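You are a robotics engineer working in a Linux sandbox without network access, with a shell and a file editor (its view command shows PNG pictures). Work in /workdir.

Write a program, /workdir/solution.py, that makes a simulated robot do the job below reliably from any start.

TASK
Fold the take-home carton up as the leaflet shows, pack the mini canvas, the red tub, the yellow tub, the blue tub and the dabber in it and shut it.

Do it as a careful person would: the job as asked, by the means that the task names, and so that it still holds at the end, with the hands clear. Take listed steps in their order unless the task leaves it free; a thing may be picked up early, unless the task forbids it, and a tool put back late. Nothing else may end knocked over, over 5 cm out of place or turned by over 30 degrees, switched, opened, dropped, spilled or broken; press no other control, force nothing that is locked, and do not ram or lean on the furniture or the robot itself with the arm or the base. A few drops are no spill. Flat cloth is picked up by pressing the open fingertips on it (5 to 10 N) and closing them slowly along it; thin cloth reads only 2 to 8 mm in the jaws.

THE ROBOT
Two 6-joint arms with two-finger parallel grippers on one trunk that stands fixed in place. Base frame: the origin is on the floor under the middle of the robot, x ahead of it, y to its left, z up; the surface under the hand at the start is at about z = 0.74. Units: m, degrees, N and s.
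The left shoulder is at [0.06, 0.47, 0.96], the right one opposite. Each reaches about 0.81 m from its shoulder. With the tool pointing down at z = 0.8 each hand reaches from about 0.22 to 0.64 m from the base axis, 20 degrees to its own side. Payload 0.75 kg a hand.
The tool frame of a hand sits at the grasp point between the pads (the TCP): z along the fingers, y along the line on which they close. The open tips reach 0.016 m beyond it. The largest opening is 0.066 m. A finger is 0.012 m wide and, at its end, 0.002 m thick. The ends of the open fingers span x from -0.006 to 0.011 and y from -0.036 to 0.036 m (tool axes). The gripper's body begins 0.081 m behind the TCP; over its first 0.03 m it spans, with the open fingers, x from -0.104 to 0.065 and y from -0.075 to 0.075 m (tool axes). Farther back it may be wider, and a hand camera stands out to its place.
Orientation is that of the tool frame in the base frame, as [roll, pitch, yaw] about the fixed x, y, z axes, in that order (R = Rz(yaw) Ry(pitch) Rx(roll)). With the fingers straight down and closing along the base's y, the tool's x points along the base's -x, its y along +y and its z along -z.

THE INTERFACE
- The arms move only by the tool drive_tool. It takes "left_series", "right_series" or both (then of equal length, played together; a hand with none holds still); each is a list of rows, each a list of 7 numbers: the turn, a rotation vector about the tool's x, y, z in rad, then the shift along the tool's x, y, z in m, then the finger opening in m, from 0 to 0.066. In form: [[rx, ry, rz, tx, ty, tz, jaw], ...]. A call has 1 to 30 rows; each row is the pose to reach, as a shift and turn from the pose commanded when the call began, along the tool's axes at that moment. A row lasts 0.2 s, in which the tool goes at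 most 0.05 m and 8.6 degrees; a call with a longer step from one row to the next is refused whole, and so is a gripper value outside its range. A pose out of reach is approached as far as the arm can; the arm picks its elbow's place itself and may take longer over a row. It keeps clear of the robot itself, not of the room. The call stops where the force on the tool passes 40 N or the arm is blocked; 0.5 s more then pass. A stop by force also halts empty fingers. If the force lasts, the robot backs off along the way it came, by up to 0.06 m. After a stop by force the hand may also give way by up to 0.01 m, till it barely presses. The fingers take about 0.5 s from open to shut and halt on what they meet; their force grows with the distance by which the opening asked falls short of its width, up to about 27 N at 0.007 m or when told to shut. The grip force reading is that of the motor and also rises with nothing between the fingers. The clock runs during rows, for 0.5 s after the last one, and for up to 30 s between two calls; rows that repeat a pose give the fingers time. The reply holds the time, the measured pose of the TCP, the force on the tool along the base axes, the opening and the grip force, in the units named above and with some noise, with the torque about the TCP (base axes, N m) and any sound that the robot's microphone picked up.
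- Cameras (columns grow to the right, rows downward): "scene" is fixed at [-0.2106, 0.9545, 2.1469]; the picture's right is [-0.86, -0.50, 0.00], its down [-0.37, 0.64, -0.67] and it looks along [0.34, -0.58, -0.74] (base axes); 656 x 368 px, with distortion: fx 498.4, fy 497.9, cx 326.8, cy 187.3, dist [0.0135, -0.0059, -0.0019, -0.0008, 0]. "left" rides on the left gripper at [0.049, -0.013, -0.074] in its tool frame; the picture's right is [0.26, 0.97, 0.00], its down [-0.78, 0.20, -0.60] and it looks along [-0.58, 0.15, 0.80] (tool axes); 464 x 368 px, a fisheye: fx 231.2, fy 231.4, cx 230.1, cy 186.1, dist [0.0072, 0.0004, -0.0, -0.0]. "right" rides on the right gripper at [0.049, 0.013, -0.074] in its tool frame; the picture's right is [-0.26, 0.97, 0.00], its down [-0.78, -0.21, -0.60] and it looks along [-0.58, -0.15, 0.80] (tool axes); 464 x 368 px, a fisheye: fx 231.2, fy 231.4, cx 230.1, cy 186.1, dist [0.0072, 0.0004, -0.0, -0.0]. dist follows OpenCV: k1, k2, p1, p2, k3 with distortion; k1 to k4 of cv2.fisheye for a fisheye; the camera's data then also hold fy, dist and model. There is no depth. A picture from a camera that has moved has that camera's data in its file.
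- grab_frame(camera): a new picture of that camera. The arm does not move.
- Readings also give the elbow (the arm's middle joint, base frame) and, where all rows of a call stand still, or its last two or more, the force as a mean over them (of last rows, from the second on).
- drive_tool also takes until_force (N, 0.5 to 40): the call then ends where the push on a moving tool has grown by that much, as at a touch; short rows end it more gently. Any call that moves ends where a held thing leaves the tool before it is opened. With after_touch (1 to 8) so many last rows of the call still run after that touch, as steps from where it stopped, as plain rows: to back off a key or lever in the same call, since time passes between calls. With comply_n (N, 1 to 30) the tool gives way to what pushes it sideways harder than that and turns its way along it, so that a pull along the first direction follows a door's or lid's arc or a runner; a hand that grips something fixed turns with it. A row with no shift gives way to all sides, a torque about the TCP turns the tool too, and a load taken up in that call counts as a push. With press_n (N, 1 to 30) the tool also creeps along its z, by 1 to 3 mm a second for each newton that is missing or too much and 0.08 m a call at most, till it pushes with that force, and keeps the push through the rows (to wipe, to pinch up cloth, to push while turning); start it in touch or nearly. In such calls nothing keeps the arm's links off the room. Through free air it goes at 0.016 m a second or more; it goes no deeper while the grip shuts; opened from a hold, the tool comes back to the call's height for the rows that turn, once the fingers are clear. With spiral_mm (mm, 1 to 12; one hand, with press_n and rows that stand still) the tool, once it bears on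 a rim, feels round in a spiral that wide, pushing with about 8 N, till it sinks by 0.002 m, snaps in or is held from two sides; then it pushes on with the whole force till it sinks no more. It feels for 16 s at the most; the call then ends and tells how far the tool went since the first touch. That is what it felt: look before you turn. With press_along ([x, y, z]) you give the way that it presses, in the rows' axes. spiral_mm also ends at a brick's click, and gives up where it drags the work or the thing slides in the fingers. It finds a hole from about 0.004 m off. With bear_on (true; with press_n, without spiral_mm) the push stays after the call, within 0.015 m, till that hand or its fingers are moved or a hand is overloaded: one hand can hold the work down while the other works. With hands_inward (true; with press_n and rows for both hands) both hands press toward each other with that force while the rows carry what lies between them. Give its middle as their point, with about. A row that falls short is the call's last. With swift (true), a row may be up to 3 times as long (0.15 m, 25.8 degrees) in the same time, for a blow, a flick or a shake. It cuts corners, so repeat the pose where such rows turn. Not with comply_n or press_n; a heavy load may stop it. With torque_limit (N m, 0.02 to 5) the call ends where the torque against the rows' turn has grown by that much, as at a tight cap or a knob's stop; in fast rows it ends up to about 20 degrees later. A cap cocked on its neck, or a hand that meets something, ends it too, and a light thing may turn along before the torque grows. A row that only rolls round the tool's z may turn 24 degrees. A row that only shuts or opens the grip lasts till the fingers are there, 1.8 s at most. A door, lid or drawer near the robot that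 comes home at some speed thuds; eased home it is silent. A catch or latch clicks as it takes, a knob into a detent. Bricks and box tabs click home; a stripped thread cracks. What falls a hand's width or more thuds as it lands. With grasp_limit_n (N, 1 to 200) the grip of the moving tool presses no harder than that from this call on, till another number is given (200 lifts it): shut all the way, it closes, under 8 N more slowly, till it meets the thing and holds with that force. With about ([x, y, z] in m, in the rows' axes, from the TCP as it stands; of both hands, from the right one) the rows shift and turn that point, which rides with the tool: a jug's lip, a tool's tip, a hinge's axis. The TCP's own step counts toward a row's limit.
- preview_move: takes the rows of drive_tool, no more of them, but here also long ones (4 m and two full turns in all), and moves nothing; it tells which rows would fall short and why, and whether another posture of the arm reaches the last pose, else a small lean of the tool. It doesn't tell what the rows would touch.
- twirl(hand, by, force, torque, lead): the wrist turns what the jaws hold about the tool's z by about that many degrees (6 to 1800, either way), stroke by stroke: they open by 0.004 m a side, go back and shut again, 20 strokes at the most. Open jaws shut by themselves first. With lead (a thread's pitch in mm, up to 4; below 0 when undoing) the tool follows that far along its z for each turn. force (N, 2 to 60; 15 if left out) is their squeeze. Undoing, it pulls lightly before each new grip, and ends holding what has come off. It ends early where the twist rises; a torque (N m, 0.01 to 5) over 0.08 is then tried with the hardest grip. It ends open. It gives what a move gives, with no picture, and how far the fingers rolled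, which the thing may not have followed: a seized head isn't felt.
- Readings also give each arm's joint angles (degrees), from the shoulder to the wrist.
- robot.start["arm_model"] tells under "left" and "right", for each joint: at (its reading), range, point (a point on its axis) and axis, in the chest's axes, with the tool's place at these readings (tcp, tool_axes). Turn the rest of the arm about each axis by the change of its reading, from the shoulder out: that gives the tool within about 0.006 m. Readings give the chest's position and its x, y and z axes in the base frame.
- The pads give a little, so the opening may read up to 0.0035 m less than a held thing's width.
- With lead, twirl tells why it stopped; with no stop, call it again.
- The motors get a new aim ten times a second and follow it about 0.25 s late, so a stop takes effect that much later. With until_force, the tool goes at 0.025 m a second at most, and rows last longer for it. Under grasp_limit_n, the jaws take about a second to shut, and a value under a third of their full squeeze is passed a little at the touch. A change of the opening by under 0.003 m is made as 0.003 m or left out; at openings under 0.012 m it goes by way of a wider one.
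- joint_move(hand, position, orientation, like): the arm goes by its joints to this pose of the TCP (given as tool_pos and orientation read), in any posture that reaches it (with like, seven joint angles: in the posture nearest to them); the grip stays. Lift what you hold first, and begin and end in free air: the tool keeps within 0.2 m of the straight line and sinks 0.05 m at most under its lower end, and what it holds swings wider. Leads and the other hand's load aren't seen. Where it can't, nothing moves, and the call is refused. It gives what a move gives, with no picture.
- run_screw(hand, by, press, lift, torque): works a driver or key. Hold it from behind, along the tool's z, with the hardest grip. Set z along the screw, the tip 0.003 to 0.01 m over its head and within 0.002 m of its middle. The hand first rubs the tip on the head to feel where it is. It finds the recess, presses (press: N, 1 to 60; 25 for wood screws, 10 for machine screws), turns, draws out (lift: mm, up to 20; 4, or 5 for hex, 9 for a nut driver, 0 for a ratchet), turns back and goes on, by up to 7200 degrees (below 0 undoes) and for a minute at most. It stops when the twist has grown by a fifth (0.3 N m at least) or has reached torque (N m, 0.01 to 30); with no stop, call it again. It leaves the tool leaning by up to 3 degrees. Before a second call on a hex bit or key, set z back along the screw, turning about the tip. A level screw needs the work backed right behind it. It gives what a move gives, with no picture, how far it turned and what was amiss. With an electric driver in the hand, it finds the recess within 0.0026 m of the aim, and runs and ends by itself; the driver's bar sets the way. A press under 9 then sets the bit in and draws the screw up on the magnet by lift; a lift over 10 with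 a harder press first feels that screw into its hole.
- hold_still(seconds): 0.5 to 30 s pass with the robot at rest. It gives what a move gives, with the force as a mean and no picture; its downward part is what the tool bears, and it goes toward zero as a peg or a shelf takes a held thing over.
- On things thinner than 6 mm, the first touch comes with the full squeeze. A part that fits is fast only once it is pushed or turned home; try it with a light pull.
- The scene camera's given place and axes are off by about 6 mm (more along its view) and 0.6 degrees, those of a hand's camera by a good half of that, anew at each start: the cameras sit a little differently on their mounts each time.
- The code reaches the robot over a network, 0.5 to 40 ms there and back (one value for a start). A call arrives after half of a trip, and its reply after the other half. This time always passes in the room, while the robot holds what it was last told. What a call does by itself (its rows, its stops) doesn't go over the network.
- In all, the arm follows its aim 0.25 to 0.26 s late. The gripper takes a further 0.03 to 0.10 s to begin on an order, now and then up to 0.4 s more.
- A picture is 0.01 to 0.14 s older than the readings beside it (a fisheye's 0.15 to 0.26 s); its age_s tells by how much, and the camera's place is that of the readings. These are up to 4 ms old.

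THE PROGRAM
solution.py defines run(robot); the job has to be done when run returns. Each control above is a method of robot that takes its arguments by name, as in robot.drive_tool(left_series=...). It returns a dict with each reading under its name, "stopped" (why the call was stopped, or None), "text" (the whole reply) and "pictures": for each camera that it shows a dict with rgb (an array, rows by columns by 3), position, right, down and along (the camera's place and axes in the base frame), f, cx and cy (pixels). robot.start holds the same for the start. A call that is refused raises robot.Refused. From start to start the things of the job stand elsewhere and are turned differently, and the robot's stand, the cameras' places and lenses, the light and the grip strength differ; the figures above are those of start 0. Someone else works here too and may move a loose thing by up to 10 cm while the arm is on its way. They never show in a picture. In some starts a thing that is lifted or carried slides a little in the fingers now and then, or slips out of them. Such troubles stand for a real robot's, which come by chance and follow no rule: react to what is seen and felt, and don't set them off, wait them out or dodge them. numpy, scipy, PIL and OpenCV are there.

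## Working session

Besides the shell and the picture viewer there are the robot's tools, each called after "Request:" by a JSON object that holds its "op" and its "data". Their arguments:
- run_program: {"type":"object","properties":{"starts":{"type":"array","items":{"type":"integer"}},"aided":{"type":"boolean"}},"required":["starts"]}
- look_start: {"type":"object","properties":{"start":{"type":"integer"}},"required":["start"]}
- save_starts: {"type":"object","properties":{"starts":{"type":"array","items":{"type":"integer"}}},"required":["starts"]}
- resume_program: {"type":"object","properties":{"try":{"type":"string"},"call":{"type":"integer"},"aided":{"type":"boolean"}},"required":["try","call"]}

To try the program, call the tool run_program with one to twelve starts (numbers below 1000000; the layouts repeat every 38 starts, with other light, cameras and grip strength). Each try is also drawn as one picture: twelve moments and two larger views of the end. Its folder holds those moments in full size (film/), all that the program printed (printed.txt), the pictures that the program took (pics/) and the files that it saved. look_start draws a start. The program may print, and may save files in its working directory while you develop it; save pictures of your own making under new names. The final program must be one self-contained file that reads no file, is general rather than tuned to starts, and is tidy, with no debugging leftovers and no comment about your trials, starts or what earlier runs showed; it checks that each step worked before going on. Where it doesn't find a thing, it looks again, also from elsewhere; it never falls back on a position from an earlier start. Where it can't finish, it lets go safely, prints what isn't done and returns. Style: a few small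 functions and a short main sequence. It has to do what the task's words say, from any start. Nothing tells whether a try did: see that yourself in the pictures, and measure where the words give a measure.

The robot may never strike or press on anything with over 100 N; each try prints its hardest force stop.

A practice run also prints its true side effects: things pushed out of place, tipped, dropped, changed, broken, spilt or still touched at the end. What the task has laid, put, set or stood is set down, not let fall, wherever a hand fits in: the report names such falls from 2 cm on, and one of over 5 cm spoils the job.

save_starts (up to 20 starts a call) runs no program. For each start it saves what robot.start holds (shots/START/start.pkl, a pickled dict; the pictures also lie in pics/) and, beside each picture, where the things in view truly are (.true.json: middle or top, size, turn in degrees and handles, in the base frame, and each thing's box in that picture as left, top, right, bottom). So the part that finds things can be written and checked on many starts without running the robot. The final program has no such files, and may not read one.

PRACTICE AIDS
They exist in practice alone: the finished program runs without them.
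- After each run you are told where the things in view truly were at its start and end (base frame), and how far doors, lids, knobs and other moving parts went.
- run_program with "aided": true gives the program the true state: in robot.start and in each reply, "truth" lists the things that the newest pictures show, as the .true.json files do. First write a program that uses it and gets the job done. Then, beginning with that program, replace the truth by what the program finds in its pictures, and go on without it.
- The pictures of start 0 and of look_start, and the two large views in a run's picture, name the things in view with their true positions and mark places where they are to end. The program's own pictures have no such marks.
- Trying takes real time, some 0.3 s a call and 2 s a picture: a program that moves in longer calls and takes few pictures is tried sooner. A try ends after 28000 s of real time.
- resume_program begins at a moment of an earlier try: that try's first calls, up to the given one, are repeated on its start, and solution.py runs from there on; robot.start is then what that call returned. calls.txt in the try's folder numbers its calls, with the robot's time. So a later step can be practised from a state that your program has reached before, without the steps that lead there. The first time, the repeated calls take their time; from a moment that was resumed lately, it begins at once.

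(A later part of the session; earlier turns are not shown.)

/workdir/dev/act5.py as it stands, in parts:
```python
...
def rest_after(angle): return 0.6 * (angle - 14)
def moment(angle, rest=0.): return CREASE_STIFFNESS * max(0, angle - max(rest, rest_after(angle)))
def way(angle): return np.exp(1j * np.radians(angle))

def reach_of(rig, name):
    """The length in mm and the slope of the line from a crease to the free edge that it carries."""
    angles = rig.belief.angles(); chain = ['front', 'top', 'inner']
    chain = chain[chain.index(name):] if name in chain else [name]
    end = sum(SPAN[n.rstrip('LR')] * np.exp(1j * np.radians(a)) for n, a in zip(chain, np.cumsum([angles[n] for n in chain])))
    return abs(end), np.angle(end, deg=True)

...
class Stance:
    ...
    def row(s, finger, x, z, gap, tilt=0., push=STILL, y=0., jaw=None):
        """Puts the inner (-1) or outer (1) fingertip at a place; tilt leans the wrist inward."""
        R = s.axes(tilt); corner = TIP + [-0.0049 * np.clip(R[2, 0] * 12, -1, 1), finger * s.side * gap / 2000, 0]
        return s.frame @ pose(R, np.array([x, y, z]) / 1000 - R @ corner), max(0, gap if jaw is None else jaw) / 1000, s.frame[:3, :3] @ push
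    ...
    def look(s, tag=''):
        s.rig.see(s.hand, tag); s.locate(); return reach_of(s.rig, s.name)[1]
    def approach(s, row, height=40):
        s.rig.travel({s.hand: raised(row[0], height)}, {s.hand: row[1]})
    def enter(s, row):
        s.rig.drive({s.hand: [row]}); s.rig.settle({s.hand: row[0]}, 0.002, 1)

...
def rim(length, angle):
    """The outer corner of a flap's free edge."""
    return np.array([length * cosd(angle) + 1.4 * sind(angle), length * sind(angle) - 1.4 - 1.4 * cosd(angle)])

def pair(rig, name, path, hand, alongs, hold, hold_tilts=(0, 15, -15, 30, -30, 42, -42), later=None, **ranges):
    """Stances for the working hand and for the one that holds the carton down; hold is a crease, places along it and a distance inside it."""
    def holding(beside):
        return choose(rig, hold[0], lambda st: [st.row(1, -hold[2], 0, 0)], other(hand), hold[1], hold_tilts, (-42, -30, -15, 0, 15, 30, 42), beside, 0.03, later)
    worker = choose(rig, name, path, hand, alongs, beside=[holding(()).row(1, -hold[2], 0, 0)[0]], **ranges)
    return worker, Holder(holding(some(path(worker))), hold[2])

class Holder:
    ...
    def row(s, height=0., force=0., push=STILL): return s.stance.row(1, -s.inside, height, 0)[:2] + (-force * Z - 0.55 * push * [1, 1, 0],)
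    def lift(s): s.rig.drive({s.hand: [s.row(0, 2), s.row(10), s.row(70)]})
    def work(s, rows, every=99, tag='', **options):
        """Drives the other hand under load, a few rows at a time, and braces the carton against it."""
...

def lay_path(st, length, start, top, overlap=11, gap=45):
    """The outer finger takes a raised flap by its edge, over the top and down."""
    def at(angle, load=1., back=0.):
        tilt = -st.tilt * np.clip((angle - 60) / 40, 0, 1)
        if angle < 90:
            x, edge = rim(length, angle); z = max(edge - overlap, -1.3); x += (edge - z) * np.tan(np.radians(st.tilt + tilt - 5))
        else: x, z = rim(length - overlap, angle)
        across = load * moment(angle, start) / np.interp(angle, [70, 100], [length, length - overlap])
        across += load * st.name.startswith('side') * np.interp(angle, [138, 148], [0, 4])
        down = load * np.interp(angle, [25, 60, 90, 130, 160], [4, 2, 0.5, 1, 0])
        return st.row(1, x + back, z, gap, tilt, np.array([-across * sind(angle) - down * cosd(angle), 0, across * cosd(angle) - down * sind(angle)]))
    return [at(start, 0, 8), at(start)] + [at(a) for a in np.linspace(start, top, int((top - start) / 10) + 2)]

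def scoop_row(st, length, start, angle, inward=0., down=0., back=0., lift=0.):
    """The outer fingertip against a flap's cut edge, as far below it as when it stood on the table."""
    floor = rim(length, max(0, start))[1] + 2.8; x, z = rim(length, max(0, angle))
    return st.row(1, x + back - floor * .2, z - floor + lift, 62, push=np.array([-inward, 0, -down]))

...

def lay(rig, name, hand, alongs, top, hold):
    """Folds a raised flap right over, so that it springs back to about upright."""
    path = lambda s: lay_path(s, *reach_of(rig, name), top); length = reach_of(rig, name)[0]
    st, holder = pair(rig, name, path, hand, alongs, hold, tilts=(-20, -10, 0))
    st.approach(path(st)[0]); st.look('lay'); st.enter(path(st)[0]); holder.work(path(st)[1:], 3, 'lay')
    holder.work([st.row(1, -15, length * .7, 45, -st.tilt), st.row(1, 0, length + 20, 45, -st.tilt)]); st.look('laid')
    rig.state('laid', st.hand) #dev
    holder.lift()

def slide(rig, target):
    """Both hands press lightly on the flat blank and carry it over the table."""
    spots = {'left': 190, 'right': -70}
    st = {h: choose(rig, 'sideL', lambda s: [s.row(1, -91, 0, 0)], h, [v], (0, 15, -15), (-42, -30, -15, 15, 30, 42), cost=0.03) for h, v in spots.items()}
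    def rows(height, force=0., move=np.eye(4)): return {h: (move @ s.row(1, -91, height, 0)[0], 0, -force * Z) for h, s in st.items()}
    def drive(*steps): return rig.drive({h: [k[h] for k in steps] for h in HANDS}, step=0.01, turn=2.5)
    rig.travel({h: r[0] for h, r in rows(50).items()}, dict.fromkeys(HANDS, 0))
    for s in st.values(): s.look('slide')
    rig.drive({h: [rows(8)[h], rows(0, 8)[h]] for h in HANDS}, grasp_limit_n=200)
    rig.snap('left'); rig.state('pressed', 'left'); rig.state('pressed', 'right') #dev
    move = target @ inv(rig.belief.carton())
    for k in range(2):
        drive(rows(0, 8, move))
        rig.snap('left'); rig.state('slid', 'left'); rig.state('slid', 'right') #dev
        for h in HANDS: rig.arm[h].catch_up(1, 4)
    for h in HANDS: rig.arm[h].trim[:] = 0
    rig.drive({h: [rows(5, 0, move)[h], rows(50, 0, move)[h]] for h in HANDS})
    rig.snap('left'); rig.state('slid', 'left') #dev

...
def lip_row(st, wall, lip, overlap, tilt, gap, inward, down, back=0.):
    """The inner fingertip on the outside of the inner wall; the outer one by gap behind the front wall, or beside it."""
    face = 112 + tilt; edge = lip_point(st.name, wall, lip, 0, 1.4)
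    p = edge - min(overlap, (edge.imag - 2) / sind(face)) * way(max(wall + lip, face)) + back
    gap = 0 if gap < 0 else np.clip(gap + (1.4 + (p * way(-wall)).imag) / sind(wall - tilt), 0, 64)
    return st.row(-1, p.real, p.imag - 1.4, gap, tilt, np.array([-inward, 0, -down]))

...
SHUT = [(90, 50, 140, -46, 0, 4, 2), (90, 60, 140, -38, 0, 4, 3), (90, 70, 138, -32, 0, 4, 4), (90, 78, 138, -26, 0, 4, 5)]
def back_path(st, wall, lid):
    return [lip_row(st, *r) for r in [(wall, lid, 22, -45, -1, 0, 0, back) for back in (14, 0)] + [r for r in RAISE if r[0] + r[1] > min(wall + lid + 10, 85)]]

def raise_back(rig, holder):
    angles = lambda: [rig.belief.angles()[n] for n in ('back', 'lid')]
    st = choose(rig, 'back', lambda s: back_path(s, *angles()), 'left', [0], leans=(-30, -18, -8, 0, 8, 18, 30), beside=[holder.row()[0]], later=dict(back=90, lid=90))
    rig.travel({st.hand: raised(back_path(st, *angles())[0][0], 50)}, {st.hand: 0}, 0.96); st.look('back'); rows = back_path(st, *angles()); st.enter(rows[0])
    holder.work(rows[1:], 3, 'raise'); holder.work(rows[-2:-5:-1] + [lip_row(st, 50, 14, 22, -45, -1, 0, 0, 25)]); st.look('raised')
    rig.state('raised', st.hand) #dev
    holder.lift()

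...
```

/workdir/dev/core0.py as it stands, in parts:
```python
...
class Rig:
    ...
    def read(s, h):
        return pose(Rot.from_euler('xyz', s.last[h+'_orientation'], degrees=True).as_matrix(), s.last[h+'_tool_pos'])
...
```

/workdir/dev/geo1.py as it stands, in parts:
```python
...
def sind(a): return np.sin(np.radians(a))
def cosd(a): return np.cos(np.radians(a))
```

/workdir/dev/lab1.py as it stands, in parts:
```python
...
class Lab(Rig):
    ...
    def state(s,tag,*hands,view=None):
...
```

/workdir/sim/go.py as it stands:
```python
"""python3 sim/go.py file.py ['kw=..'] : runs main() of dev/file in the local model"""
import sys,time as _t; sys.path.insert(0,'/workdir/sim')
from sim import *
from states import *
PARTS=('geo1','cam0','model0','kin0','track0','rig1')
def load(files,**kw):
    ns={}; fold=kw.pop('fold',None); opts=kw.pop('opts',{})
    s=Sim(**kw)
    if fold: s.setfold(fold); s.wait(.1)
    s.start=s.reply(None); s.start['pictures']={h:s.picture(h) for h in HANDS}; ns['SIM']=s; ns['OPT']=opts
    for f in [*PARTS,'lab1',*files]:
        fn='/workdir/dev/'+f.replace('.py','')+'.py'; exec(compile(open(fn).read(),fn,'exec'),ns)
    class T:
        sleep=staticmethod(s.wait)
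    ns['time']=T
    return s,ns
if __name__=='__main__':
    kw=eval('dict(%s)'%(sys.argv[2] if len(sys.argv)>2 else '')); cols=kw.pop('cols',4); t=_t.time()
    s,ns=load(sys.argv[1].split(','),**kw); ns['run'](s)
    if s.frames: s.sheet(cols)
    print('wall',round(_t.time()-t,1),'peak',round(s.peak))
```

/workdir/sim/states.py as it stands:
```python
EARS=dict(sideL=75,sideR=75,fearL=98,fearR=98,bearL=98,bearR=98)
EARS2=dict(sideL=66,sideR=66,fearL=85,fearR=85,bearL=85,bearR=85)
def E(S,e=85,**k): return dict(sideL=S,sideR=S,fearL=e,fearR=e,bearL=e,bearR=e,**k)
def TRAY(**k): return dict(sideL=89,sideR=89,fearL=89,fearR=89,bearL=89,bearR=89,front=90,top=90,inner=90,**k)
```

View /workdir/scratch/a.png

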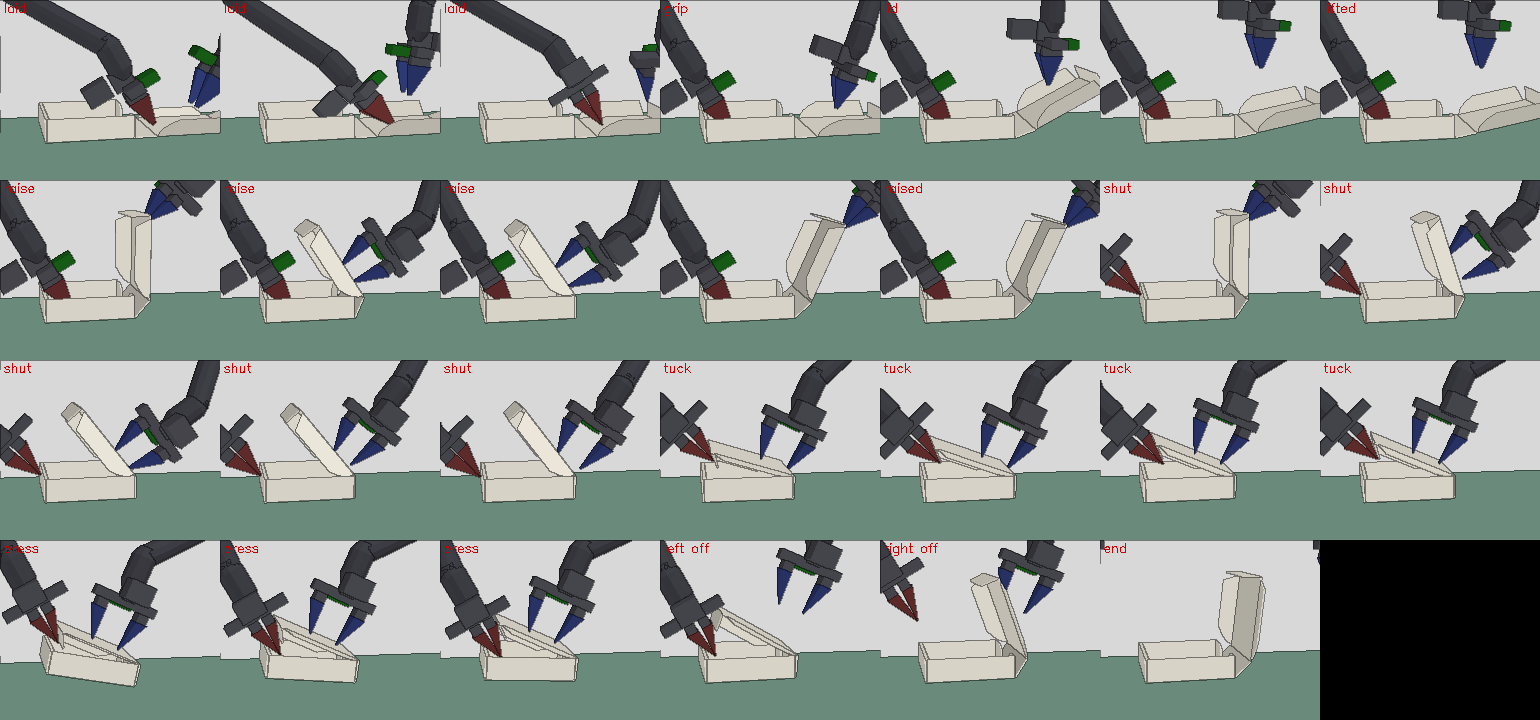

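```bash
cd /workdir && python3 - <<'EOF'
s=open('dev/act5.py').read()
a=s.index("def lay_path("); b=s.index("def scoop_row(")
s=s[:a]+'''def steps(start, end, size): return np.linspace(start, end, int(abs(end - start) / size) + 2)

def hook_path(st, length, start, top=100, overlap=12, gap=45):
    """The outer finger's pad takes a slightly raised flap by its edge and stands it up."""
    def at(angle, load=1., back=0.):
        tilt = -st.tilt * np.clip((angle - 40) / 50, 0, 1); x, edge = rim(length, angle); z = max(edge - overlap, -1.3)
        x += (edge - z) * np.tan(np.radians(max(st.tilt + tilt - 5, angle - 90)))
        across = load * moment(angle, start) / length; down = load * np.interp(angle, [25, 60, 90], [4, 2, 0.5])
        return st.row(1, x + back, z, gap, tilt, np.array([-across * sind(angle) - down * cosd(angle), 0, across * cosd(angle) - down * sind(angle)]))
    return [at(start, 0, 8), at(start)] + [at(a) for a in steps(start, top, 10)] + [st.row(1, 12, length, gap, -st.tilt), st.row(1, 25, length + 14, gap, -st.tilt)]

def lay_path(st, length, start, top):
    """The back of the shut fingers bears on a flap's edge and presses it right over."""
    def at(angle, load=1., back=0., lift=0.):
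        tilt = np.clip((angle - 80) / 2, max(st.tilt, -12), 18); face = max(angle, 112 + tilt); overlap = np.interp(angle, [90, 130], [17, 9])
        p = (length - 1.4j) * way(angle) - overlap * way(face) + 2.2 * sind(face)
        force = load * (moment(angle, start) / length / cosd(face - angle) * np.interp(angle, [125, 135], [1, 1.25]) + st.name.startswith('side') * np.interp(angle, [138, 148], [0, 4]))
        return st.row(-1, p.real + back, p.imag - 1.4 + lift, 0, tilt - st.tilt, force * np.array([-sind(face), 0, cosd(face)]))
    return [at(start, 0, 9, 22), at(start, 0, 8)], [at(a) for a in steps(start, top, 11)] + [at(top)], [at(130, .4), at(95, 0), at(85, 0, 6, 35)]

'''+s[b:]
a=s.index("def lay(rig"); b=s.index("def slide(")
s=s[:a]+'''def lay(rig, name, hand, alongs, top, hold):
    """Folds a raised flap right over, so that it springs back to about upright."""
    length, start = reach_of(rig, name); low = start < 45
    st, holder = pair(rig, name, lambda s: hook_path(s, length, start) * int(low) + lay_path(s, length, 50, top)[1], hand, alongs, hold, tilts=(-20, -10, 0))
    if low:
        st.approach(hook_path(st, length, start)[0]); rows = hook_path(st, length, st.look('hook')); st.enter(rows[0])
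        holder.work(rows[1:-2], 4, 'hook'); holder.work(rows[-2:]); start = st.look('hooked')
    for attempt in range(3):
        if start < 35 or start > rest_after(top) - 9: break
        st.approach(lay_path(st, length, start, top)[0][0], 5); first, over, back = lay_path(st, length, st.look('lay'), top); st.enter(first[1])
        holder.work(over, 4, 'lay'); holder.work(back); start = st.look('laid')
        rig.state('laid', st.hand) #dev
    holder.lift()

'''+s[b:]
a=s.index("RAISE = "); b=s.index("def back_path")
s=s[:a]+'''RAISE = [(30, 20, 22, -45, -1, .5, 0), (50, 40, 22, -45, -1, .5, 0), (55, 35, 90, -48, -1, .5, 0), (60, 26, 150, -50, -1, 1, 0), (62, 0, 197, -50, -1, 2, 0), (76, 0, 197, -50, -1, 3, 0), (90, 0, 197, -50, -1, 4, 0)]
SHUT = [(90, 10, 183, -50, -1, 3, 0), (90, 28, 163, -52, -1, 3, 0), (90, 38, 143, -55, -1, 2.5, 1), (90, 42, 143, -55, 0, 3, 1), (90, 52, 141, -46, 0, 3, 2), (90, 62, 140, -38, 0, 3, 3), (90, 71, 138, -32, 0, 3, 3.5), (90, 78, 138, -26, 0, 3, 4)]
'''+s[b:]
s=s.replace("holder.work(rows[-2:-5:-1] + [lip_row(st, 50, 14, 22, -45, -1, 0, 0, 25)])","holder.work([rows[-3], st.row(-1, 130, 70, 0, -50), st.row(-1, 170, 170, 0, -45)])")
open('dev/act5.py','w').write(s)
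EOF
python3 sim/go.py act5,h1 "C=(.39,-.06,0),off=1,edge=.24,cols=7,mu_f=.35,mu_t=.35,ear=1,fold=TRAY(wingL=22,wingR=18,flap=22),opts=dict(fixed=1,wl=1,upto='flap',view=dict(az=70,el=12,at=(0,270,30),width=.36,size=(220,140)))" | grep -v -e '^ see' -e '^ *$'| cut -c1-200
```

```text
 stance wingR right along 160 lean 30 tilt 0 side 1 score 6.1
 stance wingR left along 255 lean -8 tilt -20 side -1 score 6.7
 stance wingR right along 160 lean 30 tilt 0 side 1 score 6.1
  holds 13.3 reads [ -6. -10.  21.]
#11 hook t=10.9 | l [88 249 16] e[-6 -1 -4] F[6 -2 -7] gap 45.3/1 | hold 22 | front=90 top=90 inner=90 flap=22 sideL=90 fearL=90 bearL=89 wingL=22 sideR=90 fearR=90 bearR=89 wingR=41 | [0.39, -0.06, 0
       l:m>wingR[-2,0,1] 
#13 hook t=12.2 | l [78 248 30] e[-1 0 -0] F[7 -4 -8] gap 45.4/1 | hold 21 | wingR=70 | [0.391, -0.059, 0.742] 1 0
       l:m>wingR[-3,0,1] 
#15 hook t=13.3 | l [67 249 31] e[4 1 1] F[9 -4 -7] gap 45.5/2 | hold 21 | wingR=85 | [0.392, -0.059, 0.742] 1 0
       l:m>wingR[-4,0,0] 
#17 t=14.2 | l [95 245 58] e[0 1 -0] F[-5 2 5] gap 45.0/0 | hold 20 | wingR=43 | [0.393, -0.058, 0.742] 2 0
#24 lay t=18.7 | l [106 247 26] e[-1 -3 2] F[8 -3 -5] gap 0.0/16 | hold 19 | wingR=73 | [0.393, -0.058, 0.742] 2 0
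       l:p>wingR[-3,0,-2] 
#26 lay t=20.0 | l [77 247 29] e[-2 -3 -1] F[9 -5 -6] gap 0.0/16 | hold 19 | wingR=118 | [0.393, -0.058, 0.742] 2 0
       l:p>wingR[-4,0,-3] 
#28 lay t=21.3 | l [61 248 16] e[2 -2 2] F[2 -0 13] gap 0.0/18 | hold 18 | wingR=152 | [0.393, -0.058, 0.742] 2 0
       l:m>wingR[-3,0,-8] 
#30 lay t=22.2 | l [62 247 10] e[1 -2 1] F[1 -0 14] gap 0.0/17 | hold 18 | wingR=166 | [0.393, -0.058, 0.742] 3 0
       l:m>wingR[-2,1,-9] 
#32 t=23.9 | l [112 248 62] e[0 0 -0] F[-4 3 5] gap 0.0/17 | hold 18 | wingR=92 | [0.393, -0.058, 0.742] 3 0
#33 laid t=24.1 | l [108 250 56] e[0 1 -0] F[-4 3 5] gap 0.0/17 | | [0.393, -0.058, 0.742] 3 0
       r:p>lid[1,1,-8] r:m>lid[1,1,-8] 
== mark 34 wingR
 stance wingL right along 180 lean -30 tilt -15 side -1 score 4.8
 stance wingL left along 270 lean 8 tilt 0 side 1 score -0.1
 stance wingL right along 200 lean -42 tilt -15 side -1 score 4.6
  holds 11.9 reads [ -7. -12.  19.]
#44 hook t=33.8 | l [-91 266 15] e[3 1 -1] F[-2 -2 -10] gap 45.3/1 | hold 22 | wingL=45 | [0.393, -0.058, 0.742] 3 0
       l:p>wingL[2,0,1] 
#46 hook t=35.1 | l [-77 265 30] e[-1 1 1] F[-5 1 -1] gap 45.4/2 | hold 22 | wingL=77 | [0.393, -0.058, 0.742] 2 0
       l:p>wingL[3,0,0] 
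#48 hook t=36.0 | l [-70 264 29] e[-5 -0 -1] F[-9 4 8] gap 45.6/2 | hold 21 | wingL=87 | [0.393, -0.058, 0.742] 2 0
       l:p>wingL[5,0,-1] 
#50 t=36.9 | l [-94 264 57] e[-0 0 -0] F[4 -6 -10] gap 45.0/0 | hold 18 | wingL=44 | [0.393, -0.058, 0.742] 2 0
#57 lay t=41.2 | l [-105 266  26] e[2 0 1] F[-4 -1 -6] gap 0.0/16 | hold 19 | wingL=75 | [0.393, -0.058, 0.742] 2 0
       l:m>wingL[3,0,-2] 
#59 lay t=42.5 | l [-79 266 28] e[-1 0 -2] F[-7 3 8] gap 0.0/16 | hold 20 | wingL=117 | [0.393, -0.058, 0.742] 2 0
       l:m>wingL[4,0,-2] 
#61 lay t=43.8 | l [-62 266 14] e[-4 0 0] F[-8 3 14] gap 0.0/18 | hold 19 | wingL=156 | [0.393, -0.058, 0.742] 2 0
       l:p>wingL[4,0,-7] 
#63 lay t=44.7 | l [-59 265  8] e[-3 0 -1] F[-7 3 14] gap 0.0/18 | hold 17 | wingL=170 | [0.393, -0.058, 0.742] 2 0
       l:p>wingL[4,0,-8] 
#65 t=46.2 | l [-107 266  61] e[-1 1 -0] F[4 -5 -9] gap 0.0/17 | hold 16 | wingL=94 | [0.393, -0.058, 0.742] 2 0
#66 laid t=46.4 | l [-109 265  63] e[-1 1 -0] F[4 -5 -9] gap 0.0/17 | | [0.393, -0.058, 0.742] 2 0
       r:p>lid[0,0,-12] 
== mark 67 wingL
 stance flap right along 0 lean -15 tilt 30 side 1 score 5.2
 stance flap left along 30 lean 18 tilt -20 side 1 score 9.5
 stance flap right along 0 lean -15 tilt 30 side 1 score 5.2
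  holds 12.8 reads [ -6. -12.  21.]
#77 hook t=57.5 | l [23 327 19] e[-3 -5 -2] F[-0 1 -8] gap 45.2/1 | hold 22 | flap=46 | [0.394, -0.058, 0.742] 2 0
       l:p>flap[0,-1,1] 
#79 hook t=58.8 | l [25 313 29] e[-0 1 1] F[-4 5 5] gap 45.4/2 | hold 22 | flap=78 | [0.394, -0.058, 0.742] 2 0
       l:p>flap[0,-3,0] 
#81 hook t=59.7 | l [27 306 28] e[1 4 0] F[-4 7 6] gap 45.6/2 | hold 22 | flap=90 | [0.393, -0.058, 0.742] 2 0
       l:p>flap[1,-5,-2] 
#83 t=60.6 | l [27 331 55] e[-0 1 -0] F[4 -4 -7] gap 45.0/0 | hold 22 | flap=46 | [0.393, -0.058, 0.742] 2 0
#90 lay t=64.9 | l [26 342 25] e[-0 -4 1] F[-3 5 7] gap 0.0/16 | hold 20 | flap=81 | [0.393, -0.058, 0.742] 2 0
       l:m>flap[0,-3,-1] 
#92 lay t=66.2 | l [20 319 27] e[-0 -0 -2] F[-3 5 7] gap 0.0/16 | hold 20 | flap=119 | [0.393, -0.059, 0.742] 1 0
       l:m>flap[0,-4,-2] 
#94 lay t=67.5 | l [20 307 16] e[-0 3 2] F[-3 6 13] gap 0.0/18 | hold 19 | flap=154 | [0.393, -0.061, 0.742] 1 0
       l:p>flap[0,-3,-8] 
#96 lay t=68.4 | l [20 304  9] e[-0 2 0] F[-4 6 14] gap 0.0/18 | hold 19 | flap=171 | [0.393, -0.061, 0.742] 1 0
       l:p>flap[0,-2,-9] 
#98 t=69.9 | l [20 351 61] e[-0 1 -0] F[5 -2 -7] gap 0.0/17 | hold 19 | flap=94 | [0.393, -0.061, 0.742] 1 0
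#99 laid t=70.1 | l [22 354 62] e[-0 1 -0] F[5 -2 -7] gap 0.0/17 | | [0.393, -0.061, 0.742] 1 0
       r:p>lid[1,2,-17] 
== mark 100 flap
== mark 100 end
wall 19.6 peak 24
```

```bash
cd /workdir && sed -i 's/low = start < 45/low = start < 38/' dev/act5.py && python3 sim/go.py act5,h1 "C=(.39,-.06,0),off=1,edge=.24,cols=7,mu_f=.35,mu_t=.35,ear=1,fold=TRAY(wingL=88,wingR=86,flap=89),opts=dict(fixed=1,view=dict(az=-8,el=10,at=(0,60,90),width=.5,size=(220,180)))" | grep -v -e '^ see' -e '^ *$'| cut -c1-200
```

```text
 stance sideL right along -30 lean -30 tilt 0 side -1 score 7.6
 stance wingL left along 250 lean 18 tilt 0 side -1 score 7.3
 stance sideL right along -30 lean -30 tilt 0 side -1 score 7.6
  holds 14.0 reads [-5. -6. 23.]
#11 grip t=10.7 | l [-89 246 23] e[-1 1 -1] F[0 1 6] gap 2.7/10 | hold 22 | front=90 top=90 inner=90 flap=89 sideL=90 fearL=90 bearL=89 wingL=86 sideR=90 fearR=90 bearR=89 wingR=86 | [0.39, -0.06, 0.7
       l:p>wingL[-10,0,-1] l:m>wingL[10,0,1] 
#13 lid t=13.8 | l [-88 225 83] e[-0 2 -1] F[4 -4 -8] gap 2.7/10 | hold 22 | back=17 lid=10 | [0.39, -0.06, 0.742] 0 0
       l:p>wingL[-10,0,0] l:m>wingL[10,0,0] 
#15 t=15.5 | l [-93 201 130] e[-1 -1 0] F[2 -1 -7] gap 30.0/0 | hold 22 | back=8 lid=2 wingL=88 | [0.391, -0.06, 0.741] 0 0
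#16 lifted t=15.7 | l [-92 201 129] e[-1 -1 0] F[2 -1 -7] gap 30.0/0 | | [0.391, -0.06, 0.741] 0 0
       r:p>base[2,3,-14] r:m>base[2,3,-14] 
 stance back left along 0 lean 0 tilt 0 side 1 score 14.3
#21 raise t=22.3 | l [-1 128 199] e[-1 -0 -1] F[-5 6 4] gap 0.0/10 | hold 21 | back=49 lid=42 | [0.391, -0.059, 0.742] 0 0
#23 raise t=24.2 | l [2 117 29] e[2 2 -2] F[-4 9 6] gap 0.0/10 | hold 21 | back=59 lid=21 | [0.391, -0.06, 0.742] 0 0
       l:m>back[0,-1,0] {('left:rail', 'lid'): np.float64(0.1)}
#25 raise t=25.1 | l [2 100 35] e[2 1 -0] F[-4 10 5] gap 0.0/10 | hold 21 | back=89 | [0.391, -0.06, 0.741] 0 0
       l:p>back[0,-4,0] {('left:rail', 'lid'): np.float64(0.2)}
#27 t=27.6 | l [0 269 173] e[0 0 -0] F[2 -3 -7] gap 0.0/10 | hold 21 | back=39 lid=14 | [0.391, -0.061, 0.741] 0 0
        {('left:rail', 'lid'): np.float64(0.2)}
#28 raised t=27.8 | l [0 268 172] e[0 0 -0] F[2 -3 -7] gap 0.0/10 | | [0.391, -0.061, 0.741] 0 0
       r:p>base[2,3,-14] r:m>base[2,3,-14] 
== mark 29 back
 stance front right along 0 lean 0 tilt 0 side -1 score 13.6
 stance back left along 0 lean 0 tilt 0 side 1 score 15.0
#38 shut t=37.0 | l [-1 124 199] e[-2 -1 -0] F[-5 6 4] gap 0.0/10 | hold 10 | back=59 lid=31 | [0.39, -0.057, 0.742] 0 0
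#40 shut t=38.8 | l [1 121 76] e[0 1 -0] F[-0 1 4] gap 0.0/10 | hold 8 | back=62 lid=28 | [0.39, -0.057, 0.741] 0 0
       l:p>lid[0,-1,0] r:m>front[0,1,0] 
#42 shut t=40.1 | l [1 106 33] e[1 2 -1] F[-4 9 6] gap 0.0/10 | hold 7 | back=78 lid=19 | [0.392, -0.059, 0.742] 0 0
       l:p>back[0,-3,0] r:m>front[0,3,0] 
#44 shut t=41.2 | l [1 95 50] e[1 0 0] F[4 -1 -7] gap 0.0/10 | hold 8 | back=88 lid=21 | [0.393, -0.058, 0.75] 1 5
       l:p>back[0,-4,0] r:m>front[0,4,0] front>fearR[0,1,0] 
#46 shut t=42.4 | l [2 87 78] e[11 11 -4] F[1 7 -4] gap 0.0/10 | hold 10 | back=90 | [0.402, -0.064, 0.764] 1 13
       l:p>back[0,-8,0] r:m>front[0,8,-1] front>fearL[0,2,0] front>fearR[0,2,0] back>bearL[0,-2,0] back>bearR[0,-2,0] 
#48 shut t=43.7 | l [0 105 57] e[13 13 -2] F[1 10 -3] gap 47.8/0 | hold 11 | | [0.406, -0.072, 0.762] 1 12
       l:m>back[0,-12,0] r:p>front[0,1,0] r:m>front[0,10,-1] front>fearL[1,3,0] front>fearR[0,3,0] back>bearL[-1,-3,0] back>bearR[0,-3,0] 
#50 shut t=45.1 | l [-1 118 47] e[22 28 -11] F[-2 23 8] gap 62.1/0 | hold 18 | | [0.417, -0.096, 0.755] 2 8
       l:m>back[-2,-19,-1] r:p>front[0,4,-1] r:m>front[0,14,-2] front>fearL[0,5,0] front>fearR[-1,5,0] back>bearL[0,-6,0] back>bearR[1,-6,0] 
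#52 shut t=46.0 | l [19 124 39] e[-38 22 -18] F[2 26 8] gap 61.9/0 | hold 24 | | [0.395, -0.145, 0.749] 32 4
       l:m>back[2,-12,-2] l:m>lid[-3,-10,-1] r:p>front[1,6,1] r:m>front[1,16,1] front>fearL[0,5,0] front>fearR[0,5,0] back>bearL[0,-10,0] back>bearR[0,-10,0] 
#54 tuck t=47.3 | r [12 -75 72] e[1 -14  1] F[7 -3 -6] gap 0.0/10 | hold 2 | back=88 lid=73 flap=117 | [0.342, -0.126, 0.741] 43 0
       r:m>flap[0,2,0] wingL>bearL[0,0,-1] wingR>bearR[0,1,-1] {('right:fisheye', 'flap'): np.float64(2.4)}
#56 tuck t=48.5 | r [22 -77 66] e[2 -13 -3] F[-8 -5 5] gap 0.0/10 | hold 4 | | [0.336, -0.106, 0.741] 40 0
       r:m>flap[0,2,1] wingL>bearL[0,0,-1] wingR>bearR[0,1,-1] 
#58 tuck t=49.4 | r [31 -75 65] e[1 5 -1] F[-2 -1 3] gap 0.0/10 | hold 8 | back=89 lid=90 flap=89 | [0.318, -0.095, 0.741] 38 0
       lid>bearL[0,0,-1] lid>bearR[0,0,-1] 
#60 tuck t=50.4 | r [12 -101  72] e[-1 -1 -0] F[9 1 -8] gap 0.0/10 | hold 8 | | [0.318, -0.095, 0.742] 38 0
#62 press t=51.7 | r [32 -76 97] e[-1 1 -0] F[-7 -1 6] gap 0.0/10 | hold 9 | | [0.318, -0.095, 0.741] 38 0
       lid>bearL[0,0,-3] lid>bearR[0,0,-3] 
#64 press t=52.6 | r [28 -76 46] e[-4 1 -6] F[-1 -1 5] gap 0.0/10 | hold 8 | lid=92 | [0.318, -0.095, 0.742] 38 0
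       lid>bearL[-1,0,-6] lid>bearR[1,0,-6] 
#66 press t=53.3 | r [28 -76 44] e[-4 1 -6] F[-1 -1 12] gap 0.0/10 | hold 7 | | [0.318, -0.095, 0.742] 38 0
       r:p>lid[1,1,-7] r:m>top[0,-1,-2] base>wingL[0,0,4] base>wingR[0,0,4] lid>bearL[-1,0,-9] lid>bearR[1,0,-9] 
#68 left off t=55.0 | l [84 39 158] e[-54 -19 23] F[-1 -9 -5] gap 60.0/0 | | [0.318, -0.094, 0.741] 38 0
       r:p>lid[0,1,-6] r:m>top[0,0,-1] base>wingL[0,-1,2] base>wingR[0,-1,2] top>sideL[-1,0,0] top>sideR[1,0,0] lid>bearL[0,0,-8] lid>bearR[0,0,-8] 
#70 right off t=56.3 | r [6 -94 112] e[-0 -1 -0] F[9 2 -8] gap 0.0/10 | back=64 lid=56 | [0.334, -0.114, 0.742] 34 0
       wingR>bearR[0,0,-1] 
== mark 70 shut
#74 end t=60.8 | l [242 373 174] e[0 1 -0] F[3 -8 -7] gap 60.0/0 | back=44 lid=48 | [0.334, -0.114, 0.741] 34 0
== mark 74 end
wall 19.5 peak 33
```

View /workdir/scratch/a.png

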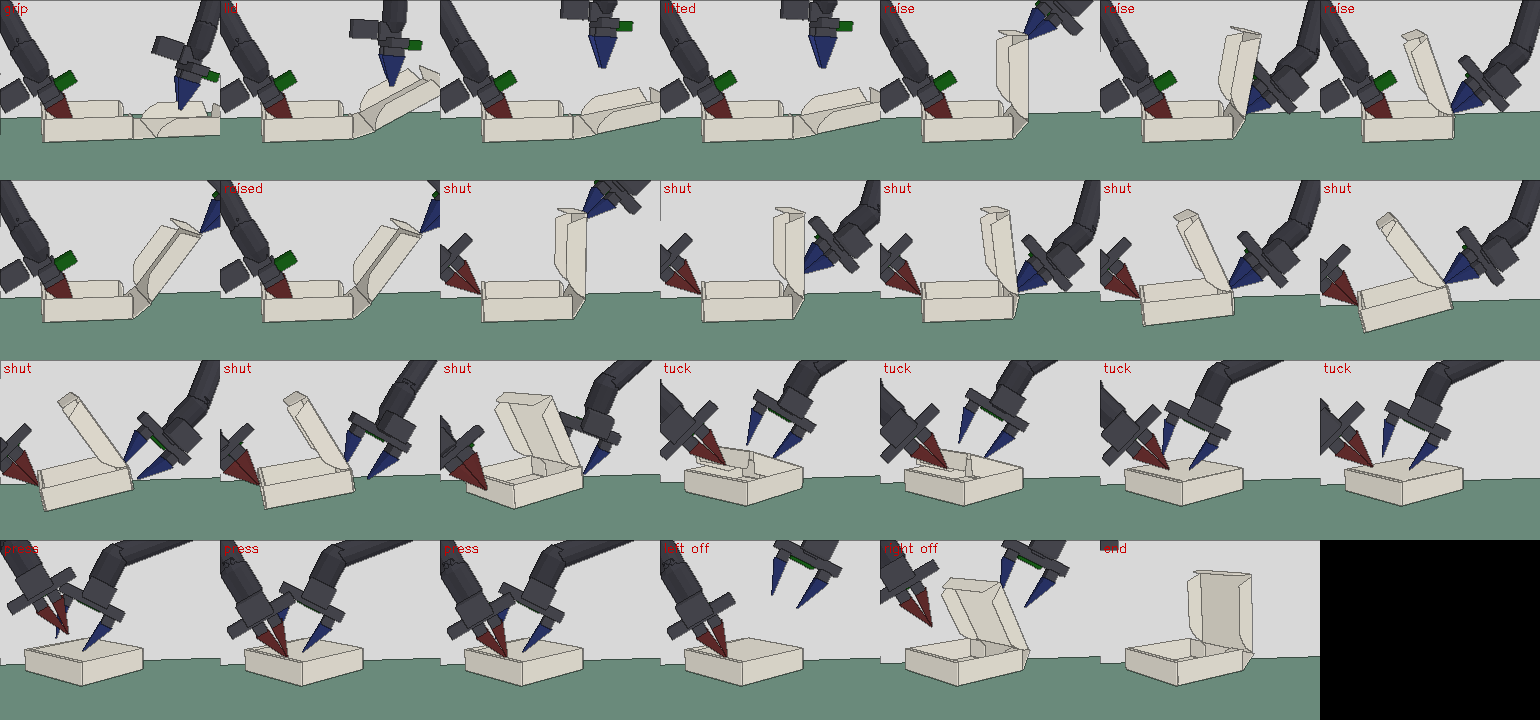

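```bash
cd /workdir; ls; ls dev sim; cat b.sh r.sh f.sh; wc -l dev/*.py | tail -50
```

```text
__pycache__
b.sh
dev
f.sh
pics
r.sh
runs
scratch
shots
sim
solution.py
start0
dev:
act1.py
act2.py
act3.py
act4.py
act5.py
cam0.py
core0.py
e1.py
e2.py
e3.py
e4.py
e5.py
e6.py
e7.py
e8.py
e9.py
f1.py
f2.py
f3.py
f4.py
f5.py
f6.py
f7.py
f8.py
g1.py
g2.py
g3.py
g4.py
g5.py
g6.py
geo1.py
h1.py
kin0.py
lab0.py
lab1.py
model0.py
p1.py
p2.py
p3.py
p4.py
rig1.py
track0.py

sim:
go.py
sim.py
states.py
#!/bin/bash
cd /workdir/dev; cat geo1.py cam0.py model0.py kin0.py track0.py rig1.py lab1.py "$@" > ../solution.py; echo 'OPT={}' >> ../solution.py; python3 -m py_compile ../solution.py
#!/bin/bash
# r.sh try call files...
T=$1; N=$2; shift 2; /workdir/b.sh "$@"
python3 - <<PY
import pickle,glob
S=pickle.load(open(sorted(glob.glob('/workdir/runs/$T*'))[-1]+'/states.pkl','rb'))
open('/workdir/solution.py','a').write('\nRESUME=($N,%r)\n'%S[$N])
PY
#!/bin/bash
grep -v -e '^ see' -e '^  *[lr]:' -e '^ *$' -e ' lay t' -e 'back t' "$@" | cut -c1-165
   169 dev/act1.py
   219 dev/act2.py
   213 dev/act3.py
   240 dev/act4.py
   335 dev/act5.py
    32 dev/cam0.py
    66 dev/core0.py
    24 dev/e1.py
    21 dev/e2.py
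    15 dev/e3.py
    23 dev/e4.py
    18 dev/e5.py
    26 dev/e6.py
    21 dev/e7.py
    26 dev/e8.py
    24 dev/e9.py
     9 dev/f1.py
     2 dev/f2.py
     5 dev/f3.py
     6 dev/f4.py
     6 dev/f5.py
     4 dev/f6.py
    35 dev/f7.py
     4 dev/f8.py
    29 dev/g1.py
    54 dev/g2.py
    22 dev/g3.py
    52 dev/g4.py
    25 dev/g5.py
    40 dev/g6.py
    20 dev/geo1.py
    35 dev/h1.py
    25 dev/kin0.py
   127 dev/lab0.py
    92 dev/lab1.py
    50 dev/model0.py
    43 dev/p1.py
    36 dev/p2.py
    36 dev/p3.py
    58 dev/p4.py
   143 dev/rig1.py
   141 dev/track0.py
  2571 total
```

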